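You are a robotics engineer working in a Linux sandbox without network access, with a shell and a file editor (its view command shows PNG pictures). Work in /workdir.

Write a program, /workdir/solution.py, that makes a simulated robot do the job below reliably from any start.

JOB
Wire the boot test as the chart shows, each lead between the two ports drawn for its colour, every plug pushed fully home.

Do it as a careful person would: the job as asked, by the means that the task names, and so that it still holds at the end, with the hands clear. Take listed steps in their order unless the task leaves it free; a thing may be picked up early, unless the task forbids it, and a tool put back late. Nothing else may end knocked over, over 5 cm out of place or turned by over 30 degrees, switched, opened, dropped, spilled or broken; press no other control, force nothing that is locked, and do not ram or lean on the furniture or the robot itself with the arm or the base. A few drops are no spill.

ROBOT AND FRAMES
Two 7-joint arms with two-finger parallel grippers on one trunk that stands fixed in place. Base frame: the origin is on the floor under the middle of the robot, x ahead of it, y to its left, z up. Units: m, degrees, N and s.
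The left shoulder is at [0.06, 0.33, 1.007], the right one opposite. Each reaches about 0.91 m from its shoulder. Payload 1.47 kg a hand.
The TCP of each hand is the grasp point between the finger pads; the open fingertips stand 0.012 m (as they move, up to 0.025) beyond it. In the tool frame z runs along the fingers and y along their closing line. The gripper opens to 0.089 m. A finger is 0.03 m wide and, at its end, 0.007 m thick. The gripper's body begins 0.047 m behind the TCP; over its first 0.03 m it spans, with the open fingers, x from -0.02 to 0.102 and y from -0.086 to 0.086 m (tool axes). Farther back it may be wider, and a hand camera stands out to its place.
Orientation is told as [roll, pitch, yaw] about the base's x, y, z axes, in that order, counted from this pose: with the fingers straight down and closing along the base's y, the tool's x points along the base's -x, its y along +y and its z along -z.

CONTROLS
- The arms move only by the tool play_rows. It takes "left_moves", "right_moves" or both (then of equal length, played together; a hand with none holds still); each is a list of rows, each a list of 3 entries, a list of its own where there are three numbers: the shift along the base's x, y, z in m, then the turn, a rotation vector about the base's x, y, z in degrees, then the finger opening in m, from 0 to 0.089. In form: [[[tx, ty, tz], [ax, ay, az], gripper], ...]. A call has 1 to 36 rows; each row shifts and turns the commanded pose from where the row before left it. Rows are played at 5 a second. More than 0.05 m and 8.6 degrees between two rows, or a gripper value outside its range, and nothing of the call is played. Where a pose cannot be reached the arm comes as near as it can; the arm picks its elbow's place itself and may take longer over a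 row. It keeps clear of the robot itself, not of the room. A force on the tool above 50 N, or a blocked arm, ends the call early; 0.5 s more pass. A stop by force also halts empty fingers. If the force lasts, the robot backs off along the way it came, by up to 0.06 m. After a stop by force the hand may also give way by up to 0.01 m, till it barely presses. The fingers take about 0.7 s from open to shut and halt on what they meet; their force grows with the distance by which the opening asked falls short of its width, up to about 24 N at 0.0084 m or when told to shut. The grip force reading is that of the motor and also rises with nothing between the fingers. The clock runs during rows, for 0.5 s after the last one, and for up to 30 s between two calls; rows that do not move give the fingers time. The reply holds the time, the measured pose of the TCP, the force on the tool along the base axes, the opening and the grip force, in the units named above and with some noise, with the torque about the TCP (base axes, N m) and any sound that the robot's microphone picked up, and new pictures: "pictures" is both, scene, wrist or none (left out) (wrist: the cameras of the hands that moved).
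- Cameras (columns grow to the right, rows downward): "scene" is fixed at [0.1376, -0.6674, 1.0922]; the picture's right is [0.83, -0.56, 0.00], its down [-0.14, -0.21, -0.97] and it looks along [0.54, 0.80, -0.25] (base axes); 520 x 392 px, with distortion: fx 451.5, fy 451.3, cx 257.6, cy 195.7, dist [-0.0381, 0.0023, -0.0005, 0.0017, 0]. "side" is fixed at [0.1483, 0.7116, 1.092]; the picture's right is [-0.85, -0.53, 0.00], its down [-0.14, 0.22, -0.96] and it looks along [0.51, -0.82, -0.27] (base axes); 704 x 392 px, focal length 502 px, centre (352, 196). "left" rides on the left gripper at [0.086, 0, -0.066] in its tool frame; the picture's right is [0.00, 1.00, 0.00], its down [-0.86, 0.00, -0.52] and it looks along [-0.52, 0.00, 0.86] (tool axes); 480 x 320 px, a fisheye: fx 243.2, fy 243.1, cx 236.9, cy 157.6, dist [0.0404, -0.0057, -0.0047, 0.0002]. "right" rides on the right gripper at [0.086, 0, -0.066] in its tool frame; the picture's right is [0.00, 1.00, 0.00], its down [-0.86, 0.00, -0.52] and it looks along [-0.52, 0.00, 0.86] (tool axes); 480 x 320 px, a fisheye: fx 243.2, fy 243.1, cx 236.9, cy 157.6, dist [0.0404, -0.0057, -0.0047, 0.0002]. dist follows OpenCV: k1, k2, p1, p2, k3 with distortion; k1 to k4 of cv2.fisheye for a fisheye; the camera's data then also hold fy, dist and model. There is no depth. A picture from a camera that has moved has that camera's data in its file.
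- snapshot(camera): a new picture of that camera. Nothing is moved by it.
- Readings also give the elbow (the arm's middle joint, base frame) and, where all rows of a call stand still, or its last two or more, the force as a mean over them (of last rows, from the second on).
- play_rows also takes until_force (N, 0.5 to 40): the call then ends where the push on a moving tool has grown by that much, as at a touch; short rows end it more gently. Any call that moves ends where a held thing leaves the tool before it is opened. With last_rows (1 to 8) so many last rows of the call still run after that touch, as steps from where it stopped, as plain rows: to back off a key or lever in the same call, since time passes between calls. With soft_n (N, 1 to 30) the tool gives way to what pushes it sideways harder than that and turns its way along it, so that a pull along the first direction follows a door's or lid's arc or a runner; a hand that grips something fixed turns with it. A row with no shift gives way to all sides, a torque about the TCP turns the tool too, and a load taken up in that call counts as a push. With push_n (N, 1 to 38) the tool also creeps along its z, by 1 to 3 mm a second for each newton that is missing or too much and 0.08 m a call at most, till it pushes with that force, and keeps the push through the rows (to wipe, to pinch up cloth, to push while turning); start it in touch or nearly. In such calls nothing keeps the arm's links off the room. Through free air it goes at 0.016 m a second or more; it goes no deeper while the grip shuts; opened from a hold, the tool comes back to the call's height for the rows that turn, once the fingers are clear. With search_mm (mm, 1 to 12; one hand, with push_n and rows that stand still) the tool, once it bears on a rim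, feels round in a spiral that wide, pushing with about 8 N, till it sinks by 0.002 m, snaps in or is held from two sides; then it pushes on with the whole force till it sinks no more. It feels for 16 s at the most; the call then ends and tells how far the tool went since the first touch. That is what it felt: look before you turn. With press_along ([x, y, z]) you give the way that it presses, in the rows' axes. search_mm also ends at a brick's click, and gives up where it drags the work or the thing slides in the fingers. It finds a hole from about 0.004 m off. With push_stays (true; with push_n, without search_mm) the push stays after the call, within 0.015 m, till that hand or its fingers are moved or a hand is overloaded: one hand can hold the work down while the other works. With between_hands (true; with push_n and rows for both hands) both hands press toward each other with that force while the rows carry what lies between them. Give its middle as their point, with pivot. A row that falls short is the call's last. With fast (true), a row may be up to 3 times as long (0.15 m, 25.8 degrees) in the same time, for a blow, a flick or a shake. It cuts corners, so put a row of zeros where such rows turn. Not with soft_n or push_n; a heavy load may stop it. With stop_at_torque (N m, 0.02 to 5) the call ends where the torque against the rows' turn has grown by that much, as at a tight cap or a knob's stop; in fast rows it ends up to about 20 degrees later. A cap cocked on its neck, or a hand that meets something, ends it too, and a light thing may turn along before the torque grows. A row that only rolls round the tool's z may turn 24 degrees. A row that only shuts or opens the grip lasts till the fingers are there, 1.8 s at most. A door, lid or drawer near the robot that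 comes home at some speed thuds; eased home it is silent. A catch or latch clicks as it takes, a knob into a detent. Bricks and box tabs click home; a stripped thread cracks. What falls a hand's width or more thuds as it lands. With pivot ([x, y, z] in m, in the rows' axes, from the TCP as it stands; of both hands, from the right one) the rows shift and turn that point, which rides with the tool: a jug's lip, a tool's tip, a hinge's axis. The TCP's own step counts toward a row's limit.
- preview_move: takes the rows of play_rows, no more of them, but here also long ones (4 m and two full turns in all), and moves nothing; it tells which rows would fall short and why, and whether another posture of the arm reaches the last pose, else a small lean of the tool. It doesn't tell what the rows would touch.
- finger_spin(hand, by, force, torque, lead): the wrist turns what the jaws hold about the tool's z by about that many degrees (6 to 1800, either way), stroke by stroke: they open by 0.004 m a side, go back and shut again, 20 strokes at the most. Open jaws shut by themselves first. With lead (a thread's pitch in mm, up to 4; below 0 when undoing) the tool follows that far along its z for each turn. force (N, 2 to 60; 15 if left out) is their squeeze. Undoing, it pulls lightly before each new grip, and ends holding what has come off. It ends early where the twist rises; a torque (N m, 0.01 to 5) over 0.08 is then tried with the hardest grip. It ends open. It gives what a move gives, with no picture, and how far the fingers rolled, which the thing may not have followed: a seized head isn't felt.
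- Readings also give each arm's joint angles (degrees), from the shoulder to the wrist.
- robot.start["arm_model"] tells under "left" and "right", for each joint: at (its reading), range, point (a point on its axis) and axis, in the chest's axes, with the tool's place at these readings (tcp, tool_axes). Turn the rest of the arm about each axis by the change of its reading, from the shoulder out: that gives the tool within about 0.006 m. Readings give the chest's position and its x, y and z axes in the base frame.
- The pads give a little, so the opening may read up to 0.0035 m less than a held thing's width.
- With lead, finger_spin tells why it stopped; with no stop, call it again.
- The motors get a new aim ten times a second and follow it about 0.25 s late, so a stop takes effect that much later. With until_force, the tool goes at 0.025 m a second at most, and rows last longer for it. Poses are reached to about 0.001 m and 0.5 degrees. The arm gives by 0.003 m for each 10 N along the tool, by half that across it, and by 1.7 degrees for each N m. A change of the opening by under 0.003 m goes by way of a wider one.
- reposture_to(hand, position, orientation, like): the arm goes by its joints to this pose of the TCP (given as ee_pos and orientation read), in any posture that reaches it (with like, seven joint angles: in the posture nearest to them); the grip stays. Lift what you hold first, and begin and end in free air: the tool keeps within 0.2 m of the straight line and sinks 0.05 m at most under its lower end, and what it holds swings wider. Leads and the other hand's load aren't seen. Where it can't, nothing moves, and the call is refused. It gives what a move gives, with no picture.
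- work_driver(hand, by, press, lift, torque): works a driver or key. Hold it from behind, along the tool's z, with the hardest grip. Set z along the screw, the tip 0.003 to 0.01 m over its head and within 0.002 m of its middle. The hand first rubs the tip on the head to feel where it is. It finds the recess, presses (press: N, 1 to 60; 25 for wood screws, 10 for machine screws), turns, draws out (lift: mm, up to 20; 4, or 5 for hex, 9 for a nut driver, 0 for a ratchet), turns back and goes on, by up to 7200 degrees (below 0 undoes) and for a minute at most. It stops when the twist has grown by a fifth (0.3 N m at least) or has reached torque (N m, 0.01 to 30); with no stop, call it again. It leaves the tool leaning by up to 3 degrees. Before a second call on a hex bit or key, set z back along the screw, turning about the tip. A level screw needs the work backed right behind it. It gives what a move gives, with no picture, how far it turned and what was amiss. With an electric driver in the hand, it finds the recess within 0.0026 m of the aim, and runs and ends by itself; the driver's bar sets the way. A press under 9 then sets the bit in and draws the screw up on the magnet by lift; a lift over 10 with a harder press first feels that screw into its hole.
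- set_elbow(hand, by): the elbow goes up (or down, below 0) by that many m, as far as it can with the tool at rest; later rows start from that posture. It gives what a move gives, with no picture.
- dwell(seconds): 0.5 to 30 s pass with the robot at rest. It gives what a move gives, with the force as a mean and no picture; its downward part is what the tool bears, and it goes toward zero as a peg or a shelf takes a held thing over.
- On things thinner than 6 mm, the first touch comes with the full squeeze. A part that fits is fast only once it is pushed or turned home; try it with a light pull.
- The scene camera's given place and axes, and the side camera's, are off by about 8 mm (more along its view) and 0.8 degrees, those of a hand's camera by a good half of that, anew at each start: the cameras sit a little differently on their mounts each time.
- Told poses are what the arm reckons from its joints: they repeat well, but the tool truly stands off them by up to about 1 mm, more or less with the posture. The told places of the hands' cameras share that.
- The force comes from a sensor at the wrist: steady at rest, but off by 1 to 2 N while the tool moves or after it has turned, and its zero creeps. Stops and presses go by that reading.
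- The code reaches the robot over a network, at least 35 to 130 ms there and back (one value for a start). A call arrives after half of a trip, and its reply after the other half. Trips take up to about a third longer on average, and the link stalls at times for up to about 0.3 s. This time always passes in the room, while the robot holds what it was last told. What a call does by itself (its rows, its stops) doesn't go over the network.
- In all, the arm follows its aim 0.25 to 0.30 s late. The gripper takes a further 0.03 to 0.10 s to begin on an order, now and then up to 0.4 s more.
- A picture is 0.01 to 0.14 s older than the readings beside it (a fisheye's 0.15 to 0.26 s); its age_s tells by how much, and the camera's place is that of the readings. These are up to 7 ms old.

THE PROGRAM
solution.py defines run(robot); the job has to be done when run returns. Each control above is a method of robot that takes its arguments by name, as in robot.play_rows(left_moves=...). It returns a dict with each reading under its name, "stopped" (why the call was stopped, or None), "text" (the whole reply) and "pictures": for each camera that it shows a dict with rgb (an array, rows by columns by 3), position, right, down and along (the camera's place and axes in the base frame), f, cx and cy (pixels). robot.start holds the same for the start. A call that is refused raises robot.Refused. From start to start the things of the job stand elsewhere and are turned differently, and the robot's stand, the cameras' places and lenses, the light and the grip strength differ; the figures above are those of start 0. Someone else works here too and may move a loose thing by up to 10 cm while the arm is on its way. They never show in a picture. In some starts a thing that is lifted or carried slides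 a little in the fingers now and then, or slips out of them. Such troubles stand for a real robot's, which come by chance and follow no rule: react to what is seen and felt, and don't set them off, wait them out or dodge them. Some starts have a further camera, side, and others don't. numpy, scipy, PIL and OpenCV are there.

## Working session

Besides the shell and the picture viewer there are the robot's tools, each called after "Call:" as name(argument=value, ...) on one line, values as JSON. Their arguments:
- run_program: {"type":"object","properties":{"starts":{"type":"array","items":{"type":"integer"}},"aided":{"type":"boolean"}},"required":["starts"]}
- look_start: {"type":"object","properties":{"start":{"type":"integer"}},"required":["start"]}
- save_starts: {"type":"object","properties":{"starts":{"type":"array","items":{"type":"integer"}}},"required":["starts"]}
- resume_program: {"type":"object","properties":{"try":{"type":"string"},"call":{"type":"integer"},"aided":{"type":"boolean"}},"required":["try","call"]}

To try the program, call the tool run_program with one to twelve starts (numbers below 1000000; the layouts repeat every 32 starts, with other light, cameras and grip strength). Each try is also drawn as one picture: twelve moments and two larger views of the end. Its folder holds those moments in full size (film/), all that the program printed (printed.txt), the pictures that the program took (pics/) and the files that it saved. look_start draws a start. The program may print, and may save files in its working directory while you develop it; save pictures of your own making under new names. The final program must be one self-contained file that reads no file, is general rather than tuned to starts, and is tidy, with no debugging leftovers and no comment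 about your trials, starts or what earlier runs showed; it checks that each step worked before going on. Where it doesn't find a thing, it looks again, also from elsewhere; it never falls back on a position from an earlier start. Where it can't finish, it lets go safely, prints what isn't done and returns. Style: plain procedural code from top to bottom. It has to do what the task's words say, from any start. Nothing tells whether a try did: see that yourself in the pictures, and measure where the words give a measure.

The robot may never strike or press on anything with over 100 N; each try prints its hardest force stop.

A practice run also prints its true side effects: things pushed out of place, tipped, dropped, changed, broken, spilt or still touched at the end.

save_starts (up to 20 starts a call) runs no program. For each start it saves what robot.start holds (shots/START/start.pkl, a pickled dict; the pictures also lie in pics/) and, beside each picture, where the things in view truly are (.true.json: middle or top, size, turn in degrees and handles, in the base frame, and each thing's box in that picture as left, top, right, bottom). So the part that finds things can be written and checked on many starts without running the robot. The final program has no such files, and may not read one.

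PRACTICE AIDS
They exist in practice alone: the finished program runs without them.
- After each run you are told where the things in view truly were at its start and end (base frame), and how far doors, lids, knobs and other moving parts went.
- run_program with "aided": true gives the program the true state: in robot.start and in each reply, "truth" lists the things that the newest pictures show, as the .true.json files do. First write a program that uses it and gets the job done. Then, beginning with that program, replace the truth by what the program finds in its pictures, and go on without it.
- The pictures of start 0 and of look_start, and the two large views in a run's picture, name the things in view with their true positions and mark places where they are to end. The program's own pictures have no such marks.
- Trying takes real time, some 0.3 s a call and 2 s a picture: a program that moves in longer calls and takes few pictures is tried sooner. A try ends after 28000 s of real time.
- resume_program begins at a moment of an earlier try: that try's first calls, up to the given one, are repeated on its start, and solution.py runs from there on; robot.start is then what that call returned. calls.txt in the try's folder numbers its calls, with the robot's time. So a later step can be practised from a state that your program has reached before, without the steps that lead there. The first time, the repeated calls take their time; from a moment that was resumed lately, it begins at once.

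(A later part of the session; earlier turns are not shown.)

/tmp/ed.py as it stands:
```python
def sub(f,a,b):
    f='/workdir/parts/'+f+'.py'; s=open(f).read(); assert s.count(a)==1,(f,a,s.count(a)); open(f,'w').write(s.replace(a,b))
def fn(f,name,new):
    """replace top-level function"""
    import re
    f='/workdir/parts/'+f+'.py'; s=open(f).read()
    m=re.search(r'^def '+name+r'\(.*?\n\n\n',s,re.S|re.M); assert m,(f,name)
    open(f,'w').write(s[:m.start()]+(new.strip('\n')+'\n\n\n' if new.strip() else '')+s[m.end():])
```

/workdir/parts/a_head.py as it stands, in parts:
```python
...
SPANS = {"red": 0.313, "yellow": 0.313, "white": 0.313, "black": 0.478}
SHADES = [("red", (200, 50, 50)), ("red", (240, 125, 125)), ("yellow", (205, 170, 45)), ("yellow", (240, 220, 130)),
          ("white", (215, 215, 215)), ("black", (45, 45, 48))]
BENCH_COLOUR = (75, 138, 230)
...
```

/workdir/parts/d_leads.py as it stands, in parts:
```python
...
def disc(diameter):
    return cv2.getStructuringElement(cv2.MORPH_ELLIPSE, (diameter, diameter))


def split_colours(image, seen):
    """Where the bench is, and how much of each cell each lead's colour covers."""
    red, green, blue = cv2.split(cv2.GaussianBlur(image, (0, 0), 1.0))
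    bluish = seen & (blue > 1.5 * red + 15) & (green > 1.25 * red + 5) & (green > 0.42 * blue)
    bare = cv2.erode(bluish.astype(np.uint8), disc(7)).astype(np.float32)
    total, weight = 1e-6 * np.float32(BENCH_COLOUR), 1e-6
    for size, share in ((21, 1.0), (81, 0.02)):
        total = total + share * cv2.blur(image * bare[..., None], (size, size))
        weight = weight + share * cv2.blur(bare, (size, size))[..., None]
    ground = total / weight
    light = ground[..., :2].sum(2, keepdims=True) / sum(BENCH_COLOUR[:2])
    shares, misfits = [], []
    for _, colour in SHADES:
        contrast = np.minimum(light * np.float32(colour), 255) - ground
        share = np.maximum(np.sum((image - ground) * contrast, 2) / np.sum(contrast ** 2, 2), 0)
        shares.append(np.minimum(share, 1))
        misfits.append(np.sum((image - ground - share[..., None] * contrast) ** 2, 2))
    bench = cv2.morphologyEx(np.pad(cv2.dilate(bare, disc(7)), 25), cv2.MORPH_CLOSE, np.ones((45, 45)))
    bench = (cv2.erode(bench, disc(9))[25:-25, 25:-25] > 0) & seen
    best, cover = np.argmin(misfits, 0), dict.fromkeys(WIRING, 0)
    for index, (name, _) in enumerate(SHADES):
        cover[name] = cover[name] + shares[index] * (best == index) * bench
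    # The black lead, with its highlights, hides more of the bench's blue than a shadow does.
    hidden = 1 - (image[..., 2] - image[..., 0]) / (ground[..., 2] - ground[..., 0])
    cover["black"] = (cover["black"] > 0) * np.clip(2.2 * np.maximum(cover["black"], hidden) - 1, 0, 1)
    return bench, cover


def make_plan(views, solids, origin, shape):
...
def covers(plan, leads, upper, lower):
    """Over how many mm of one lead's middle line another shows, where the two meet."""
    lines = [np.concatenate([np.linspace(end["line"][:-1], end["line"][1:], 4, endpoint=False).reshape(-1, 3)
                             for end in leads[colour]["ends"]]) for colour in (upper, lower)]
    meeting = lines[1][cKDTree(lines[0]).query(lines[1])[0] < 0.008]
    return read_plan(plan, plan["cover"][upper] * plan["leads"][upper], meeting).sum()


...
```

```bash
cd /workdir && cat parts/i_handling* parts/j_check* parts/k_main* parts/c_panels*
```

```text
# ---------------------------------------------------------------- handling the leads

def make_way(job, hand, goal):
    """Takes the other hand, if it is empty, well away from where this one is to go."""
    other = HANDS[1 - HANDS.index(hand)]
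    if other not in job["held"] and SIDE[other] * (pose_of(job, other)[1] - goal[1]) < 0.27:
        x, _, z = row_middle(job["places"]) + [-0.13, 0, CRUISE]
        cruise(job, {other: np.array([x, goal[1] + SIDE[other] * 0.29, z, 0, 0, SIDE[other] * 45])})


def release(job, hand):
    """Opens the fingers a little and draws them off the plug."""
    hold = job["held"].pop(hand, None)
    grip(job, hand, PLUGS[hold["colour"]]["width"] + 0.01 if hold else 0.026)
    move(job, {hand: backed(pose_of(job, hand), 0.07)}, step=0.02)


def look_closely(job, hand, grasp):
    """Hovers over a plug, following it if it has moved a little; gives the grip as planned from there, or None."""
    for _ in range(3):
        hover, expected = {hand: backed(grasp["pose"], 0.065)}, grasp["at"]
        make_way(job, hand, grasp["pose"])
        job["opening"][hand] = 0.05
        cruise(job, hover)
        plan = map_bench(job, look(job, hover), expected - 0.14, (280, 280), level=0.0065)
        plugs = [plug for plug in find_plugs(plan, grasp["colour"]) if np.linalg.norm(plug["at"] - expected) < 0.03]
        grasp = plugs and find_grasp(job, plan, hand, dict(plugs[0], port=grasp["port"]), True)
        dbg("close", hand, [(p["at"].round(4).tolist(), round(float(p["yaw"]), 1), round(float(p["score"]), 2)) for p in plugs], grasp and (grasp["pose"][3:].round().tolist(), grasp["lift"], round(grasp["opening"], 3), round(grasp["cost"])))
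        if not grasp or np.linalg.norm(grasp["at"] - expected) < 0.008 and abs(grasp["pose"] - hover[hand])[5] < 20:
            return grasp
    return None


def take(job, hand, grasp):
    """Grips a plug that lies on the bench; tells whether it is held well."""
    missed_at = grasp["at"]
    grasp = look_closely(job, hand, grasp)
    if grasp:
        pose, shape = grasp["pose"], PLUGS[grasp["colour"]]
        job["opening"][hand] = grasp["opening"]
        if move(job, {hand: backed(pose, 0.055)}) and move(job, {hand: backed(pose, 0.02)}, step=0.015):
            play(job, {hand: backed(pose, 0 if grasp["lift"] else -0.002)}, step=0.004, until_force=16)
        landed = np.linalg.norm((pose_of(job, hand) - pose)[:3]) < 0.003
        dbg("landed", (pose_of(job, hand) - pose)[:3] * 1000)
        if landed and shape["gripped"] < grip(job, hand, 0.0) < shape["width"] + 0.0015:
            pose = pose_of(job, hand)
            offset = tool_axes(*pose[3:]).T @ (grasp["at"] - pose[:3])
            job["held"][hand] = dict(grasp, offset=offset * [1, 0, 1])
            return True
        release(job, hand)
    dbg("MISS", hand)
    job["misses"].append(missed_at)
    return False


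def lift_clear(job, plan):
    """Lifts a lead by both ends, first drawing it out from under any wired loop."""
    poses = {hand: pose_of(job, hand) for hand in HANDS}
    under = worst_along(plan, plan["loops"] * 1.0, [poses["left"][:3]], [poses["right"][:3]])[0] > 0
    height, out = (0.025, 0.205) if under else (0.05, 0.09)
    front = job["places"]["meter"][0] - out
    goals = {hand: at_height(job, np.append(min(pose[0], front), pose[1:]), height) for hand, pose in poses.items()}
    return raise_hands(job, HANDS, height) and move(job, goals, step=0.02) and raise_hands(job, HANDS, 0.11)


def set_down(job, goals):
    """Carries the held plugs level to above their goals, and lays them there."""
    move(job, {hand: shifted(goal, (pose_of(job, hand) - goal)[2] * UP) for hand, goal in goals.items()}, step=0.02)
    move(job, {hand: shifted(goal, 0.018 * UP) for hand, goal in goals.items()}, step=0.02)
    play(job, goals, step=0.004, until_force=8)
    for hand in goals:
        release(job, hand)


def line_up(job, hand, home):
    """Brings a plug before its port. If the other hand holds the lead's other end, it waits alongside."""
    before = shifted(home, -0.05 * heading(home[5]))
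    goals = {hand: before}
    for other, hold in job["held"].items():
        if other != hand:
            apart = max(HANDS_APART, abs(port_point(job, hold["port"])[1] - before[1]))
            beside = np.append(before[:3] + [0, SIDE[other] * apart, 0.03], [0, hold["pitch"], SIDE[other] * 10])
            waits = [beside - [back, 0, 0, 0, lean, 0] for back, lean in ((0.02, 0), (0.04, 8), (0.06, 16))]
            goals[other] = next((wait for wait in waits if in_reach(job, other, wait)), waits[-1])
    make_way(job, hand, before)
    above = {each: shifted(goal, [-0.03, 0, 0.045]) for each, goal in goals.items()}
    return move(job, above, step=0.02) and move(job, goals, step=0.02)


def port_is_ahead(job, view, port):
    """Whether a port shows between the fingers where it is expected."""
    name, right = PORTS[port]
    scores = match_panel(view, name, job["places"][name], (right, PORT_HEIGHT + 2, 6, 10), 0.4, (6, 6))
    score, cell = peak(scores)
    dbg("port", port, float(score), 0.4 * (cell - np.array(scores.shape) // 2))
    return score > 0.3 and 0.4 * np.abs(cell - np.array(scores.shape) // 2).max() < 3


def push_home(job, hand, home):
    """Feels for the port and pushes the held plug on till it snaps; tells whether the port holds it."""
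    ahead, pin = heading(home[5]), PLUGS[job["held"][hand]["colour"]]["pin"]
    at_rest = np.array(job["reply"][hand + "_wrist_force"])

    def push():
        return (at_rest - job["reply"][hand + "_wrist_force"]) @ ahead

    def advance(distance):
        play(job, {hand: shifted(pose_of(job, hand), distance * ahead)}, step=0.002)

    job["heard"].discard("snap")
    play(job, {hand: shifted(home, 0.006 * ahead)}, step=0.003, until_force=7)
    touch = pose_of(job, hand)
    for _ in range(12):
        dbg("push", round((home - pose_of(job, hand))[:3] @ ahead * 1000, 1), round(push(), 1), job["heard"])
        if ("snap" in job["heard"] or hand not in job["held"] or push() > 26
                or (pose_of(job, hand) - touch)[:3] @ ahead > pin):
            break
        advance(0.003)
    advance(-0.35 * MM * max(push(), 0))
    if "snap" in job["heard"]:
        return True
    advance(-0.003)
    dbg("NOSNAP", push())
    return push() < -3


def insert(job, hand, home):
    """Puts a plug that is lined up into its port. A second try aims higher, for a plug that has slid down."""
    hold = job["held"][hand]
    for rise in (0, 0.003):
        aim = shifted(home, rise * UP)
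        view, = look(job, {hand: shifted(aim, -(PLUGS[hold["colour"]]["pin"] + 0.01) * heading(home[5]))})
        dbg("INHAND", hand, job["held"].get(hand))
        if hand not in job["held"]:
            break
        if not port_is_ahead(job, view, hold["port"]) and job["doubts"].count(hold["port"]) < 2:
            job["doubts"].append(hold["port"])
            dbg("DOUBT")
            break
        if push_home(job, hand, aim):
            job["wired"].add(hold["port"])
            release(job, hand)
            return True
    move(job, {hand: shifted(pose_of(job, hand), -0.03 * heading(home[5]))}, step=0.008)
    return False


def plug_in(job):
    """Plugs in what the hands hold, as far as they reach its ports and nothing goes amiss."""
    for hand, hold in list(job["held"].items()):
        home = home_pose(job, hand, hold)
        if home is not None and not (hand in job["held"] and line_up(job, hand, home) and insert(job, hand, home)):
            return


def lay_aside(job, plan, colour, earlier):
    """Lays down what the hands still hold, to be taken afresh."""
    raise_hands(job, job["held"], 0.08)
    if len(job["held"]) == 2:
        set_down(job, berth_for_pair(job, plan, colour, earlier))
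    for hand, hold in list(job["held"].items()):
        wish, yaw = pose_of(job, hand)[:3], pose_of(job, hand)[5] - hold["flip"]
        if len(open_ports(job, colour)) == 1:
            # Turned toward its wired end, since the cable springs back.
            wish = port_point(job, hold["port"], 150 if hold["flip"] else 115)
            yaw = -30 if hold["port"] == WIRING[colour][0] else 30
        goals = berth_for_plug(job, plan, hand, wish, yaw)
        make_way(job, hand, goals[hand])
        set_down(job, goals)


def handle(job, plan, colour, lead, earlier):
    """Takes a lead up, and wires it or lays it where it and the earlier leads can be wired."""
    dbg("HANDLE", colour, earlier)
    if not all(take(job, hand, grasp) for hand, grasp in lead["grasps"].items()):
        for hand in list(job["held"]):
            release(job, hand)
        return
    job["shifts"][colour] += bool(earlier)
    if len(job["held"]) == 2:
        if lift_clear(job, plan) and not earlier:
            plug_in(job)
    elif job["held"]:
        (hand, hold), = job["held"].items()
        tails = [plug["at"] for plug in lead["plugs"] if plug["port"] != hold["port"]]
        tail = tails[0] if tails else hold["at"] - SPANS[colour] * heading(hold["yaw"])
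        if len(open_ports(job, colour)) == 2 and np.linalg.norm(tail - hold["at"]) > 0.6 * SPANS[colour]:
            goals = berth_for_pull(job, plan, hand, earlier, tail)
            make_way(job, hand, goals[hand])
            if raise_hands(job, [hand], 0.025):
                set_down(job, goals)
        elif raise_hands(job, [hand], 0.07):
            plug_in(job)
    lay_aside(job, plan, colour, earlier)


# ---------------------------------------------------------------- checking the ports

def sticking_out(job, plan, colour, port):
    """How far a plug of this colour stands off its home in a port, or None if there is none."""
    outs = np.arange(16, 64)
    points = np.array([[port_point(job, port, out, aside) for aside in range(-13, 14)] for out in outs])
    widths = read_plan(plan, sum(plan["cover"].values()), points).sum(1)
    _, (rear,) = peak(-ndimage.gaussian_filter1d(widths, 1.5, order=1, mode="nearest"))
    dbg("rear", port, round(outs[0] + rear, 1), widths[::4].round(), read_plan(plan, plan["cover"][colour], points).sum() / (widths.sum() + 1e-6))
    if (widths[max(int(rear) - 4, 0)] < 8
            or read_plan(plan, plan["cover"][colour], points).sum() < 0.1 * widths.sum()):
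        return None
    return (outs[0] + rear) * MM - PLUGS[colour]["length"]


def look_at_ports(job):
    """For each port with a plug of the right colour: how far that stands off its home."""
    middle = row_middle(job["places"])
    middle[1] = (port_point(job, "supply -")[1] + port_point(job, "logger DATA")[1]) / 2
    views = [view for aside in (0.045, -0.045) for view in look(job, both_hands(middle + [0, aside, 0], *PORT_LOOK))]
    plan = map_bench(job, views, middle - [0.22, 0.35, 0], (240, 700), level=PORT_HEIGHT * MM)
    gaps = {port: sticking_out(job, plan, colour, port) for colour in WIRING for port in WIRING[colour]}
    return {port: gap for port, gap in gaps.items() if gap is not None}


def press_again(job, colour, port, gap):
    """Grips a plug that stands in its port, and pushes it home."""
    shape = PLUGS[colour]
    hold = dict(colour=colour, port=port, flip=0, pitch=0, offset=np.array([-GRIP_BACK, 0, -shape["thickness"] / 2]))
    hand = min(HANDS, key=lambda hand: np.linalg.norm(job["shoulders"][hand] - port_point(job, port)))
    home = home_pose(job, hand, hold)
    dbg("PRESS", port, gap)
    if home is None:
        return
    goal = {hand: shifted(home, -gap * heading(home[5]))}
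    make_way(job, hand, home)
    job["opening"][hand] = shape["width"] + 0.016
    if cruise(job, goal) and not play(job, goal, step=0.005, until_force=8)["stopped"]:
        if grip(job, hand, 0.0) > shape["gripped"]:
            job["held"][hand] = hold
            push_home(job, hand, home)
    release(job, hand)


def check_ports(job):
    """Finds anew which ports hold their plugs and presses home any that stand out; gives the ports seen done."""
    gaps = look_at_ports(job)
    job["wired"] = set(gaps)
    job["heard"].clear()
    for colour in WIRING:
        for port in WIRING[colour]:
            if gaps.get(port, 0) > HOME_GAP:
                press_again(job, colour, port, gaps[port])
    return {port for port, gap in gaps.items() if gap <= HOME_GAP}


# ---------------------------------------------------------------- the job

def rest(job):
    """Takes the open hands clear of the work, and unwinds an arm whose shoulder has turned far."""
    poses = both_hands(row_middle(job["places"]), *REST)
    raise_hands(job, HANDS, CRUISE - 0.015)
    job["opening"] = dict.fromkeys(HANDS, WIDE_OPEN)
    move(job, poses)
    for hand, pose in poses.items():
        if np.abs(job["reply"][hand + "_joint angles"])[[0, 2]].max() > 70:
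            reposture(job, hand, pose)


def wire_up(job):
    """Works till all plugs are seen home or the rounds are used up; gives the ports that are done."""
    for _ in range(ROUNDS):
        rest(job)
        if len(job["wired"]) == len(PORTS) or "pop" in job["heard"] or job["stuck"]:
            if check_ports(job) == set(PORTS):
                return set(PORTS)
            rest(job)
        plan, leads = survey(job)
        colour, earlier = choose_step(job, plan, leads)
        job["stuck"] = 0 if colour else job["stuck"] + 1
        if colour:
            handle(job, plan, colour, leads[colour], earlier)
        elif job["stuck"] < 3:
            job["misses"].clear()
        else:
            break
    rest(job)
    return check_ports(job)


def run(robot):
    start = robot.start
    shoulders = {hand: np.add(start["chest position"], start["arm_model"][hand]["point"][0]) for hand in HANDS}
    job = dict(robot=robot, reply=start, shoulders=shoulders, mounts={hand: np.zeros(6) for hand in HANDS},
               opening=dict.fromkeys(HANDS, WIDE_OPEN), held={}, heard=set(), wired=set(),
               misses=[], doubts=[], shifts=dict.fromkeys(WIRING, 0), stuck=0)
    dbg("JOB", job)
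    for hand, pose in both_hands(FIRST_LOOK, 0, 0.2, 0.03, -10, 0).items():
        reposture(job, hand, pose)
    if not (calibrate(job) or calibrate(job)):
        print("Not done: the instruments were not found, so no lead is wired.")
        return
    done = wire_up(job)
    rest(job)
    missing = [port for port in PORTS if port not in done]
    print("Not done: no plug is home in " + ", ".join(missing) + "." if missing else "All eight plugs are home.")
# ---------------------------------------------------------------- instruments
# An instrument's place is [x, y, z, yaw]: the middle of its panel's foot, and the way into its ports.

def panel_point(place, right, height, depth=0.0):
    return place[:3] + MM * (right * heading(place[3] - 90) + height * UP + depth * heading(place[3]))


def draw_panel(name, area, step):
    """A drawing of a part (middle and half sizes) of a panel, at step mm a pixel."""
    panel = PANELS[name]
    right, height = np.meshgrid(area[0] + step * np.arange(-int(area[2] / step), int(area[2] / step) + 1),
                                area[1] - step * np.arange(-int(area[3] / step), int(area[3] / step) + 1))
    boxes = list(panel["boxes"])
    for at in panel["slots"]:
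        boxes += [(at, PORT_HEIGHT, 10, 9.7, PALE), (at, PORT_HEIGHT, 6.8, 2.9, DARK)]
    shapes = [(np.maximum(abs(right - u) - a, abs(height - v) - b), colour) for u, v, a, b, colour in boxes]
    for at, colour in panel["discs"]:
        radius = np.hypot(right - at, height - PORT_HEIGHT)
        shapes += [(radius - 10, colour), (radius - 3.3, (115, 122, 135)), (radius - 2.4, DARK)]
    image = np.zeros(right.shape + (3,)) + panel["colour"]
    for distance, colour in shapes:
        image += np.clip(0.5 - distance / max(step, 1.0), 0, 1)[..., None] * (colour - image)
    return image.astype(np.float32)


def match_panel(view, name, place, area, step, reach, by_colour=False):
    """Scores for a part of a panel shifted by up to reach (down, right; mm) from where it is expected."""
    drawing = draw_panel(name, area, step)
    shape = np.array(drawing.shape[:2]) + 2 * (np.array(reach) / step).astype(int)
    corner = panel_point(place, area[0] - step * (shape[1] // 2), area[1] + step * (shape[0] // 2))
    points = grid(corner, -step * MM * UP, step * MM * heading(place[3] - 90), shape)
    image = sample(view["rgb"], project(view, points))
    scores = cv2.matchTemplate(image, drawing, cv2.TM_CCOEFF_NORMED)
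    if by_colour:
        scores += 3 * np.minimum(cv2.matchTemplate(image, drawing, cv2.TM_CCORR_NORMED) - 0.93, 0)
    return scores


def search_panel(views, name, guess, depths, yaws, reach, step):
    """The best score and place of a whole panel near a guess, as all the views agree on it."""
    half, height = PANELS[name]["size"]
    area = (0, height / 2, half - 2, height / 2 - 3)
    found = []
    for depth, yaw in itertools.product(depths, yaws):
        place = np.append(panel_point(guess, 0, 0, depth), guess[3] + yaw)
        scores = np.mean([match_panel(view, name, place, area, step, reach, True) for view in views], 0)
        score, cell = peak(scores)
        down, right = step * (cell - np.array(scores.shape) // 2)
        found.append((score, np.append(panel_point(place, right, -down), place[3])))
    return max(found, key=lambda item: item[0])


def sight_marks(view, places, reach):
    """The panels' marks that a view shows well: (instrument, mark, pixel)."""
    clear, camera = clear_sight(view), camera_pose(view)[0]
    sightings, step = [], 0.4
    for name, place in places.items():
        for mark in PANELS[name]["marks"]:
            outline = [[panel_point(place, mark[0] + a * mark[2], mark[1] + b * mark[3])
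                        for a in (-1, 0, 1)] for b in (-1, 0, 1)]
            line = outline[1][1] - camera
            if (line @ heading(place[3]) < 0.45 * np.linalg.norm(line)
                    or sample(clear, project(view, outline), cv2.INTER_NEAREST).min() < 1):
                continue
            scores = match_panel(view, name, place, mark, step, (reach, reach))
            score, cell = peak(scores)
            down, right = step * (cell - np.array(scores.shape) // 2)
            if score > 0.7 and max(abs(down), abs(right)) < reach - 2 * step:
                sightings.append((name, mark, project(view, panel_point(place, mark[0] + right, mark[1] - down))))
    return sightings


def mark_errors(view, sightings, places):
    points = [panel_point(places[name], *mark[:2]) for name, mark, _ in sightings]
    pixels = [pixel for _, _, pixel in sightings]
    return (project(view, np.reshape(points, (-1, 3))) - np.reshape(pixels, (-1, 2))).ravel()


def sight_finger_edges(view):
    """Points on the outline of the open fingers: (point in the tool frame, normal, pixel)."""
    half, tip = view["opening"] / 2, fingertip_reach(view["opening"])
    brightness = view["rgb"].mean(2)
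    offsets = np.arange(-6, 6.1, 0.25)
    sightings = []
    for side, (first, last, outward) in itertools.product((1, -1), FINGER_EDGES):
        mirror = np.array([1, side, 1])
        for spot in np.linspace(first, last, 4):
            point = (spot * MM + [0, half, tip]) * mirror
            nearby = point + 1e-5 * mirror * [[0, 0, 0], np.subtract(last, first), outward]
            pixel, ahead, outside = project(view, from_tool(view, nearby))
            normal = (ahead - pixel)[::-1] * [1, -1] / np.linalg.norm(ahead - pixel)
            normal *= np.sign(normal @ (outside - pixel))
            profile = sample(brightness, (pixel + offsets[:, None] * normal)[None])[0]
            _, (cell,) = peak(ndimage.gaussian_filter1d(profile, 3, order=1))
            if profile[-6:].min() > 1.8 * profile[:6].max() + 10 and 8 < cell < len(offsets) - 9:
                sightings.append((point, normal, pixel + (offsets[0] + 0.25 * cell) * normal))
    return sightings


def edge_errors(view, sightings):
    points, normals, pixels = (np.array(column) for column in zip(*sightings))
    return np.sum((project(view, from_tool(view, points)) - pixels) * normals, 1)
```

```bash
cd /workdir && for f in ed.py lib.py sum.py p1.py t1.py t2.py spy.py build.sh layouts.py; do echo "## $f"; cat dev/$f; done; ls runs
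```

```text
## ed.py
def sub(f,a,b):
    f='/workdir/parts/'+f+'.py'; s=open(f).read(); assert s.count(a)==1,(f,a,s.count(a)); open(f,'w').write(s.replace(a,b))
def fn(f,name,new):
    """replace top-level function"""
    import re
    f='/workdir/parts/'+f+'.py'; s=open(f).read()
    m=re.search(r'^def '+name+r'\(.*?\n\n\n',s,re.S|re.M); assert m,(f,name)
    open(f,'w').write(s[:m.start()]+(new.strip('\n')+'\n\n\n' if new.strip() else '')+s[m.end():])
## lib.py
import glob,sys,pickle,time
sys.path.insert(0,'/workdir/dev')
from mont import mont
exec(''.join(open(f).read() for f in sorted(glob.glob('/workdir/parts/*.py'))))
np.set_printoptions(precision=4,suppress=True,linewidth=170)
S5=[1,3,4,7,9,12,13,18,19,23,28,30]
def log(run): return pickle.load(open(glob.glob(f'/workdir/runs/{run}')[0]+'/log.pkl','rb'))
NAMES={'power supply':'supply','current meter':'meter','board tester':'tester','boot logger':'logger'}
def true_places(L):
    P={}
    for r in L:
        for t in r.get('truth',[]):
            if t['name'] in NAMES and NAMES[t['name']] not in P:
                yaw=t['yaw']+90; c=np.array(t['centre'])-0.065*heading(yaw)
                P[NAMES[t['name']]]=np.array([c[0],c[1],.74,yaw])
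    return P
def u8(a): return np.clip(a,0,255).astype(np.uint8)
def dbg(*a): print(*a)
def log2(run):
    L=log(run)
    for r in L:
        for p in (r.get('pictures') or {}).values():
            if p['rgb'].ndim<3: p['rgb']=cv2.imdecode(p['rgb'],1)
    return L
## sum.py
# sum.py RUNGLOB : anomalies per run
from lib import *
import os
for d in sorted(glob.glob('/workdir/runs/'+sys.argv[1]),key=lambda d:int(d.split('start')[-1])):
    L=log(os.path.basename(d)); o=[]; pos={}; n=0
    for r in L:
        if 'note' in r:
            t=r['note']
            if t.startswith('HANDLE'): o.append('%d:'%n+t[7]+('>'+''.join(c[0] for c in eval(t[t.index('('):])) if '()' not in t else ''))
            elif t.split()[0].isupper(): o.append('[%d %s]'%(n,t[:40]))
            elif t.startswith('inhand'):
                e=eval(t[t.index('] [')+2:t.rindex(']')+1]); rest=t[t.rindex(']')+1:].split()
                if abs(e[0]+1)>2.5 or abs(e[1])>1.2 or abs(e[2]-.5)>1.5 or abs(float(rest[1])-90)>3: o.append('[%d inhand %s %s]'%(n,e,' '.join(rest)))
            continue
        n=r['n']
        for t in r.get('truth') or []:
            if t['name'] in NAMES or 'label' in t['name']:
                p=np.append(np.array(t['centre'])*1000,t['yaw'])
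                if t['name'] in pos and np.abs(p-pos[t['name']][0]).max()>1.5: o.append('[%d-%d %s moved %s]'%(pos[t['name']][1],n,t['name'].split()[1],(p-pos[t['name']][0]).round()[[0,1,3]].astype(int).tolist()))
                pos[t['name']]=p,n
        if 'who' not in r: continue
        w=r['who'].split('/'); w='/'.join([x for x in w if x not in('move','<genexpr>')][-1:])
        F=max(np.linalg.norm(r[h+'_wrist_force']) for h in HANDS)
        if r.get('heard') and r['heard']!='snap': o.append('[%d %s heard %s]'%(n,w,r['heard']))
        if r.get('stopped') and not (w in('push_home','take','set_down') and 'until_force' in r['args']): o.append('[%d %s stop %s]'%(n,w,r['stopped'][:50]))
        if F>(25 if w in('push_home','take','grip','set_down','advance') else 9) : o.append('[%d %s F%.0f]'%(n,w,F))
    print(d.split('/')[-1],' '.join(o))
## p1.py
# show the survey plan(s) of a run: p1.py RUN k [k..]  (k-th survey)
from lib import *
def surveys(L):
    S=[r for r in L if 'n' in r and r.get('pictures') and 'survey' in r.get('who','') and 'calibrate' not in r['who']]
    G=[];last=-9
    for r in S:
        if r['n']-last>2: G.append([])
        G[-1].append(r); last=r['n']
    return G
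def job_of(r): return dict(r['state'],reply=r)
def views_of(rs): return [make_view(r,h,r['state']['mounts'][h]) for r in rs for h in HANDS if h in r['pictures']]
def paint(plan):
    out=np.zeros(plan['bench'].shape+(3,),np.float32)+plan['bench'][...,None]*np.float32([0,60,120])
    for c,col in dict(red=(255,0,0),yellow=(255,255,0),white=(255,255,255),black=(0,255,0)).items():
        out+=plan['cover'][c][...,None]*(np.float32(col)-out)
    return out
if __name__=='__main__':
    L=log2(sys.argv[1]); G=surveys(L); ims=[]
    for k in sys.argv[2:]:
        rs=G[int(k)]; job=job_of(rs[-1]); print([r['n'] for r in rs])
        plan=map_bench(job,views_of(rs),row_middle(job['places'])-[0.29,0.46,0],(340,860))
        ims+=[u8(plan['image'])[::-1,::-1].copy(),u8(paint(plan))[::-1,::-1].copy()]
    mont(ims,2 if len(ims)>2 else 1,'view/a.png')
## t1.py
from p1 import *
ims=[]
for a in sys.argv[1:]:
    run,k=a.split(':'); rs=surveys(log2(run))[int(k)][:2]; job=job_of(rs[-1])
    plan=map_bench(job,views_of(rs),row_middle(job['places'])-[0.29,0.50,0],(340,900))
    leads={c:dict(ends=[dict(p,line=trace_cable(plan,p,.56*SPANS[c])) for p in loose_plugs(job,plan,c)]) for c in WIRING if open_ports(job,c)}
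    o=[]
    for c,l in leads.items():
        if len(l['ends'])<len(open_ports(job,c)): o.append('MISSING '+c)
        elif len(l['ends'])==2:
            g=cKDTree(l['ends'][0]['line']).query(l['ends'][1]['line'][-1])[0]
            if g>.004: o.append('GAP %s %.0f'%(c,g*1000))
    for u,v in itertools.combinations(leads,2):
        x,y=covers(plan,leads,u,v),covers(plan,leads,v,u)
        A,B=(np.concatenate([e['line'] for e in leads[c]['ends']]) for c in (u,v)); d=cKDTree(A).query(B)[0]
        if d.min()<.004 or max(x,y)>.3:
            o.append('%s%.1f/%s%.1f'%(u[0],x,v[0],y))
            c=to_cells(plan,B[d.argmin()]).astype(int); im=cv2.resize(u8(plan['image'][c[0]-20:c[0]+20,c[1]-24:c[1]+24]),None,fx=3,fy=3,interpolation=cv2.INTER_CUBIC)
            cv2.putText(im,o[-1],(2,12),0,.42,(0,255,0),1); ims.append(im)
    print(a,o)
mont(ims,8,'/workdir/view/a.png')
## t2.py
from p1 import *
import lib
S={c:[] for c in WIRING}; P={c:[] for c in WIRING}
for s in range(12):
    rs=surveys(log2(f'010_start{s}'))[0][:2]; job=job_of(rs[-1]); o=row_middle(job['places'])-[0.29,0.50,0]
    plan=map_bench(job,views_of(rs),o,(340,900))
    im=cv2.GaussianBlur(plan['image'],(0,0),.7); bare=(plan['bench']&(distance_to(sum(plan['cover'].values())>.3)>.003)).astype(np.float32)
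    g=cv2.blur(im*bare[...,None],(31,31))/(cv2.blur(bare,(31,31))[...,None]+1e-6); light=g[...,:2].sum(2)/213+1e-6
    F=np.dstack([(im[...,0]-im[...,2])/light,(im[...,0]-im[...,1])/light,im[...,0]/light,1-(im[...,2]-im[...,0])/(g[...,2]-g[...,0]+1e-6),g[...,0]/light]).astype(np.float32)
    for c in WIRING:
        for p in loose_plugs(job,plan,c):
            l=trace_cable(plan,p,.5*SPANS[c]); f=np.stack([read_plan(plan,F[...,i],l) for i in range(5)],1)
            S[c].append(f[7:]); P[c].append(f[:3])
for name,D in (('cable',S),('plug',P)):
    for c in WIRING:
        f=np.concatenate(D[c]); print(name,c,*[n+str(np.percentile(f[:,i]*(100 if i==3 else 1),[0.5,3,50,97,99.5]).round().astype(int).tolist()) for i,n in enumerate(['R-B','R-G','R','hid','gR'])])
## spy.py


# ---- dev wrapper
import pickle as _pk, traceback as _tb, time as _time
_run = run
_LOG = []
_J = {}
def dbg(*a):
    if a[0] == "JOB": _J['job'] = a[1]; return
    if a[0] == "INHAND":
        job, hand, h = _J['job'], a[1], a[2]
        r = [r for r in _LOG if 'n' in r][-1]
        T = [t for t in r.get('truth') or [] if h and t['name'] == h['colour'] + ' plug']
        if not T: return
        p = pose_of(job, hand); e = p[:3] + tool_axes(*p[3:]) @ h['offset'] + heading(p[5]) * PLUGS[h['colour']]['pin'] / 2
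        t = min(T, key=lambda t: np.linalg.norm(t['centre'] - e))
        a = ('inhand', hand, h['port'], p[3:].round(), ((t['centre'] - e) * 1000).round(1), t.get('yaw'), t.get('tilt'), r[hand + '_gripper_width'])
    _LOG.append(dict(note=" ".join(str(np.round(x, 4).tolist()) if isinstance(x, (np.ndarray, float)) else str(x) for x in a)))
class _Spy:
    def __init__(s, r):
        s._r = r; s.Refused = r.Refused; s.n = 0
        s.start = {k: v for k, v in r.start.items() if k != 'truth'}
        _LOG.append(dict(r.start, call='start', n=0))
    def __getattr__(s, name):
        def f(**kw):
            who = '/'.join(x.name for x in _tb.extract_stack()[:-1] if x.filename == __file__ and x.name not in ('run', 'play'))
            try:
                r = getattr(s._r, name)(**kw)
            except s.Refused as e:
                dbg('REFUSED', name, who, e); raise
            s.n += 1
            _LOG.append(dict(r, call=name, who=who, n=s.n, args={k: v for k, v in kw.items()}, state=_pk.loads(_pk.dumps({k: v for k, v in _J.get('job', {}).items() if k not in ('robot', 'reply')}))))
            return {k: v for k, v in r.items() if k != 'truth'}
        return f
def run(robot):
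    t = _time.process_time()
    try:
        _run(_Spy(robot))
    finally:
        for r in _LOG:
            if r.get('pictures'):
                r['pictures'] = {c: dict(p, rgb=cv2.imencode('.png', np.asarray(p['rgb'], np.uint8))[1]) for c, p in r['pictures'].items()}
        dbg('cpu', _time.process_time() - t)
        _pk.dump(_LOG, open('log.pkl', 'wb'))
## build.sh
#!/bin/bash
# dev build: parts + spy wrapper.  "final": strip dbg lines, no wrapper
cd /workdir
if [ "$1" = final ]; then cat parts/*.py | grep -v '^ *dbg(' > solution.py; else cat parts/*.py dev/spy.py > solution.py; fi
python -c "import ast;ast.parse(open('solution.py').read())"; wc -l solution.py
## layouts.py
import json,glob,numpy as np
for s in range(0,32):
    T={}
    for f in glob.glob(f'shots/{s}/pics/*.true.json'):
        d=json.load(open(f))
        for t in (d if isinstance(d,list) else d.get('things',d.get('truth'))):
            T.setdefault(t['name'],{})[tuple(t.get('centre',t.get('top')))]=t
    if 'current meter' not in T and 'board tester' not in T: T['current meter']={0:dict(centre=[[t for t in T.get('address label',{(.73,-.335,0):0})][0][0]+.035,[t for t in T.get('address label',{(.73,-.335,0):0})][0][1]+.447])}
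    m=list((T.get('current meter') or T['board tester']).values())[0]; face=m['centre'][0]-.065; y0=m['centre'][1]+(0 if 'current meter' in T else .153)
    if s==0: print({k:len(v) for k,v in T.items()}); print(T['address label'])
    o=[]
    l=list(T.get('address label',{}).values())
    for c in ('red','yellow','white','black'):
        ps=sorted(T.get(c+' plug',{}).values(),key=lambda t:-t['centre'][1])
        o.append(c[0]+' '+' '.join('%d,%d,%d'%((face-t['centre'][0])*1000,(t['centre'][1]-y0)*1000,(t['yaw']+90+180)%360-180) for t in ps))
    print(s,'%.2f %.3f'%(face,y0),l and ('L%d,%d'%((face-l[0]['centre'][0])*1000,(l[0]['centre'][1]-y0)*1000)),' | '.join(o))
003_start0
004_start0
005_start1
005_start12
005_start13
005_start18
005_start19
005_start23
005_start28
005_start3
005_start30
005_start4
005_start7
005_start9
006_start32
006_start33
006_start34
006_start35
006_start36
006_start37
006_start38
006_start39
006_start40
006_start41
006_start42
006_start43
007_start38
008_start28
009_start38
010_start0
010_start1
010_start10
010_start11
010_start2
010_start3
010_start4
010_start5
010_start6
010_start7
010_start8
010_start9
011_start6
012_start6
012_start7
012_start9
```

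```bash
cd /workdir && cat dev/c1.py; cp -r parts /tmp/parts_v2; cd dev; python - <<'E'
from ed import *
fn('d_leads','split_colours','''
def split_colours(image, seen):
    """Where the bench is, and how much of each cell each lead's colour covers."""
    red, green, blue = cv2.split(cv2.GaussianBlur(image, (0, 0), 0.8))
    bluish = seen & (blue > 1.5 * red + 15) & (green > 1.25 * red + 5) & (green > 0.42 * blue)
    bare = cv2.erode(bluish.astype(np.uint8), disc(7)).astype(np.float32)
    bench = cv2.morphologyEx(np.pad(cv2.dilate(bare, disc(7)), 25), cv2.MORPH_CLOSE, np.ones((45, 45)))
    bench = (cv2.erode(bench, disc(9))[25:-25, 25:-25] > 0) & seen
    total, weight = 1e-6 * np.float32(BENCH_COLOUR), 1e-6
    for size, share in ((21, 1.0), (81, 0.02)):
        total = total + share * cv2.blur(image * bare[..., None], (size, size))
        weight = weight + share * cv2.blur(bare, (size, size))[..., None]
    ground = total / weight
    light = ground[..., :2].sum(2) / sum(BENCH_COLOUR[:2])
    # Any lead hides more of the bench's blue than a shadow does. Its blurred edges count with its middle.
    hidden = 1 - (blue - red) / (ground[..., 2] - ground[..., 0])
    warm, ruddy, bright = blue < 0.8 * red, red - green > green - blue, red > 115 * light
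    kinds = dict(red=warm & ruddy, yellow=warm & ~ruddy, white=~warm & bright, black=~warm & ~bright)
    votes = {name: cv2.GaussianBlur(kind * (hidden > 0.5) * hidden ** 2, (0, 0), 1.5) for name, kind in kinds.items()}
    most, cover = np.max(list(votes.values()), 0, initial=0.02), {}
    for name, colour in SHADES.items():
        contrast = np.minimum(light[..., None] * np.float32(colour), 255) - ground
        share = np.sum((image - ground) * contrast, 2) / np.sum(contrast ** 2, 2)
        if name == "black":
            share = 2.2 * np.maximum(share, hidden) - 1
        cover[name] = np.clip(share, 0, 1) * (votes[name] == most) * bench
    return bench, cover
''')
sub('a_head','''SHADES = [("red", (200, 50, 50)), ("red", (240, 125, 125)), ("yellow", (205, 170, 45)), ("yellow", (240, 220, 130)),
          ("white", (215, 215, 215)), ("black", (45, 45, 48))]''','''SHADES = {"red": (200, 60, 60), "yellow": (205, 170, 55), "white": (195, 195, 200), "black": (45, 45, 48)}''')
E
python t1.py 010_start{0,1,2,3,4,5,6,7,8,9,10,11}:0 010_start9:4 012_start7:{1,2,3} 012_start9:{1,2,3,4} 012_start6:{1,2,3}
```

```text
# close-look accuracy. caches close looks
from p1 import *
import os
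def true_plugs(r,colour):
    return [dict(at=np.array(t['centre'])-heading(t['yaw']+90)*PLUGS[colour]['pin']/2,yaw=wrap(t['yaw']+90),tilt=t['tilt'],colour=colour) for t in r['truth'] if t['name']==colour+' plug']
def closes(pattern):
    out=[]
    for d in sorted(glob.glob('/workdir/runs/'+pattern),key=lambda d:int(d.split('start')[-1])):
        L=log2(os.path.basename(d)); colour=None
        for r in L:
            if r.get('note','').startswith('HANDLE'): colour=r['note'].split()[1]
            if r.get('pictures') and 'look_closely' in r.get('who',''):
                out.append((os.path.basename(d),colour,r))
    return out
if __name__=='__main__':
    E=[];ims=[]
    for run,colour,r in closes(sys.argv[1]):
        job=job_of(r); v=views_of([r]); hand=v[0]['hand']; p=pose_of(job,hand); aim=backed(p,-.065)[:3]
        T=true_plugs(r,colour)
        if not T: continue
        t=min(T,key=lambda t:np.linalg.norm(t['at']-aim))
        plan=map_bench(job,v,aim-.14,(280,280))
        P=[q for q in find_plugs(plan,colour) if np.linalg.norm(q['at']-aim)<.035]
        if not P: print(run,r['n'],colour,'none'); continue
        q=P[0]
        if 'refine_plug' in globals(): q=refine_plug(plan,v[0],q)
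        d=(q['at']-t['at'])*1000; e=[d@heading(t['yaw']),d@heading(t['yaw']+90),wrap(q['yaw']-t['yaw'])]
        E.append((colour,p[4],e))
        if abs(e[0])>3.5 or abs(e[1])>1.5 or abs(e[2])>3:
            print(run,r['n'],colour,p[3:].round(),np.round(e,1),round(float(q['score']),2))
            im=u8(plan['image'][100:180,100:180]); im=cv2.resize(im,None,fx=3,fy=3,interpolation=cv2.INTER_CUBIC)
            for pl,col in((t,(0,255,0)),(q,(255,0,255))):
                c=(to_cells(plan,plug_area(pl,(-15,15),(-7,7)).reshape(-1,3)[[0,1,3,2]])-100+.5)*3
                cv2.polylines(im,[c[:,::-1].astype(np.int32)],True,col,1)
            ims.append(im)
    for c in WIRING:
        e=np.array([x[2] for x in E if x[0]==c]); print(c,len(e),e.mean(0).round(2),e.std(0).round(2))
    if ims: mont(ims[:8],4,'view/a.png')
010_start0:0 []
010_start1:0 ['y7.2/w0.0']
010_start2:0 ['w0.0/b9.7']
010_start3:0 ['r0.0/y9.2', 'r0.0/w6.1']
010_start4:0 ['r0.0/y11.7']
010_start5:0 ['y13.0/w0.0']
010_start6:0 []
010_start7:0 ['r0.4/b2.5', 'y0.0/w6.5']
010_start8:0 []
010_start9:0 ['r0.0/y12.2']
010_start10:0 ['w0.0/b13.8']
010_start11:0 []
010_start9:4 ['y0.2/w3.0']
012_start7:1 ['r0.9/b1.6', 'w4.4/b0.0']
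012_start7:2 ['MISSING white', 'y0.0/w19.0', 'w3.0/b0.0']
012_start7:3 ['MISSING white', 'y0.0/w18.7', 'w2.9/b0.0']
012_start9:1 []
012_start9:2 []
012_start9:3 []
012_start9:4 ['y0.1/w4.3']
012_start6:1 []
012_start6:2 []
012_start6:3 []
```

View /workdir/view/a.png

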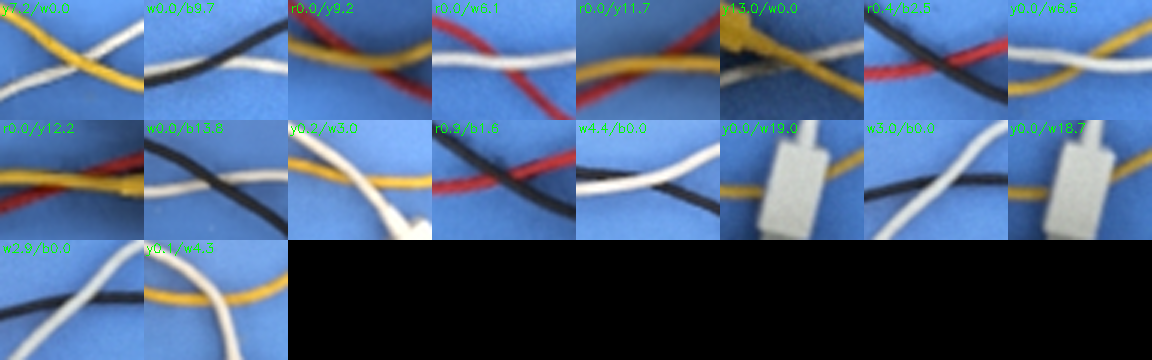

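```bash
cd /workdir/dev; python - <<'E'
from ed import *
sub('d_leads','''    kinds = dict(red=warm & ruddy, yellow=warm & ~ruddy, white=~warm & bright, black=~warm & ~bright)
''','''    kinds = dict(red=warm & ruddy, yellow=warm & ~ruddy, white=~warm & bright, black=2.5 * (~warm & ~bright))
''')
E
python t1.py 010_start{0,1,2,3,4,5,6,7,8,9,10,11}:0 012_start7:1 | grep -v '\[\]'; cd ..; sed -i 's/aim-.14,(280,280))/aim-.14,(280,280),level=.0065)/' dev/c1.py; python dev/c1.py '01[02]*' | tail -20; python dev/p1.py 010_start3 0
```

```text
010_start1:0 ['y7.2/w0.0']
010_start2:0 ['GAP white 39', 'w0.0/b0.0']
010_start3:0 ['r0.0/y9.7', 'r0.0/w5.9']
010_start4:0 ['r0.0/y11.6']
010_start5:0 ['y12.9/w0.0']
010_start7:0 ['r0.0/b5.1', 'y0.0/w6.1']
010_start9:0 ['r0.0/y12.3']
010_start10:0 ['w0.0/b18.4']
012_start7:1 ['r0.0/b3.2', 'w6.5/b0.0']
010_start6 151 white [   0.   -0. -107.] [ 1.  -1.5 -0.1] 0.89
010_start7 15 black [  26.    0. -106.] [-0.1  0.3 -7.4] 0.93
010_start7 39 red [ 16.   0. -80.] [ 0.5 -2.  -0.9] 0.86
010_start7 123 yellow [ -0.   0. -77.] [-0.7 -1.6  0.2] 0.87
010_start7 242 white [ -0.  -0. -66.] [-0.3 -1.7 -0.1] 0.92
010_start7 271 white [ -0.  -0. -67.] [ 0.3 -1.5 -0.2] 0.93
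010_start7 329 white [ -0.   0. -67.] [ 0.4 -2.  -0.6] 0.92
010_start7 358 white [ -0.   0. -66.] [-0.1 -1.6  0. ] 0.93
012_start7 35 black [   0.   -0. -105.] [ 0.6 -1.6 -0.4] 0.8
012_start7 65 red [ 16.   0. -79.] [ 0.7 -1.7 -0.4] 0.87
012_start7 137 yellow [  0.   0. -77.] [ 0.4 -2.3  0.2] 0.87
012_start7 178 white [  0.  -8. -77.] [ 0.1 -2.  -0.7] 0.94
012_start7 234 black [  0.   0. -88.] [ 0.2 -1.6 -0.5] 0.8
010_start9 144 yellow [-11.   0. 105.] [1.4 1.6 0.5] 0.86
010_start11 71 yellow [-0.  0. 95.] [ 1.   1.8 -0.3] 0.85
010_start11 101 black [-11.   0.  91.] [0.2 2.3 0.8] 0.81
red 33 [-0.01 -0.4   0.02] [0.9  0.81 0.47]
yellow 43 [ 0.26 -0.22 -0.09] [0.95 0.83 0.6 ]
white 88 [ 0.77 -0.33 -0.1 ] [1.24 0.83 0.55]
black 44 [-0.26 -0.28 -0.14] [0.78 0.79 1.24]
[8, 9]
```

View /workdir/view/a.png

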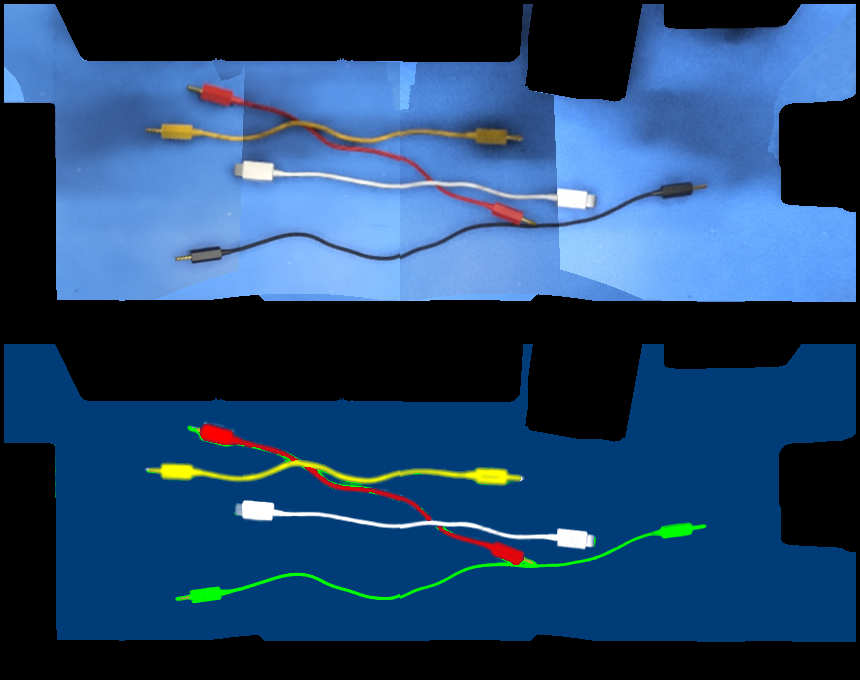

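```bash
cd /workdir/dev; python - <<'E'
from ed import *
sub('d_leads','''    kinds = dict(red=warm & ruddy, yellow=warm & ~ruddy, white=~warm & bright, black=2.5 * (~warm & ~bright))
    votes = {name: cv2.GaussianBlur(kind * (hidden > 0.5) * hidden ** 2, (0, 0), 1.5) for name, kind in kinds.items()}
''','''    kinds = dict(red=warm & ruddy, yellow=warm & ~ruddy, white=~warm & bright, black=~warm & ~bright)
    votes = {name: cv2.GaussianBlur(kind * (hidden > 0.5) * hidden, (0, 0), 1.5) for name, kind in kinds.items()}
''')
sub('d_leads','red > 115 * light','red > 105 * light')
E
python t1.py 010_start{0,1,2,3,4,5,6,7,8,9,10,11}:{0,1} 012_start7:1 | grep -v '\[\]'; cd ..; python dev/c1.py '01[02]*' | tail -4; python dev/p1.py 010_start2 0
```

```text
010_start1:0 ['y7.2/w0.0']
010_start1:1 ['y6.7/w0.0']
010_start2:0 ['w0.0/b8.4']
010_start2:1 ['w0.0/b6.0']
010_start3:0 ['r0.0/y7.6', 'r0.0/w5.2']
010_start3:1 ['r0.0/w6.2']
010_start4:0 ['r0.0/y13.0']
010_start5:0 ['y11.7/w0.0']
010_start5:1 ['y19.4/w0.0', 'w2.1/b0.0']
010_start7:0 ['r0.1/b3.5', 'y0.0/w6.6']
010_start7:1 ['y0.0/w7.8']
010_start9:0 ['r0.0/y10.7']
010_start10:0 ['w0.0/b12.0']
010_start10:1 ['w0.0/b12.2']
012_start7:1 ['r0.4/b3.0', 'w4.4/b0.0']
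red 33 [-0.09 -0.41  0.02] [0.88 0.81 0.49]
yellow 43 [ 0.26 -0.22 -0.06] [0.95 0.83 0.57]
white 88 [ 0.77 -0.33 -0.09] [1.24 0.83 0.53]
black 44 [-0.38 -0.29 -0.1 ] [0.78 0.79 1.04]
[8, 9]
```

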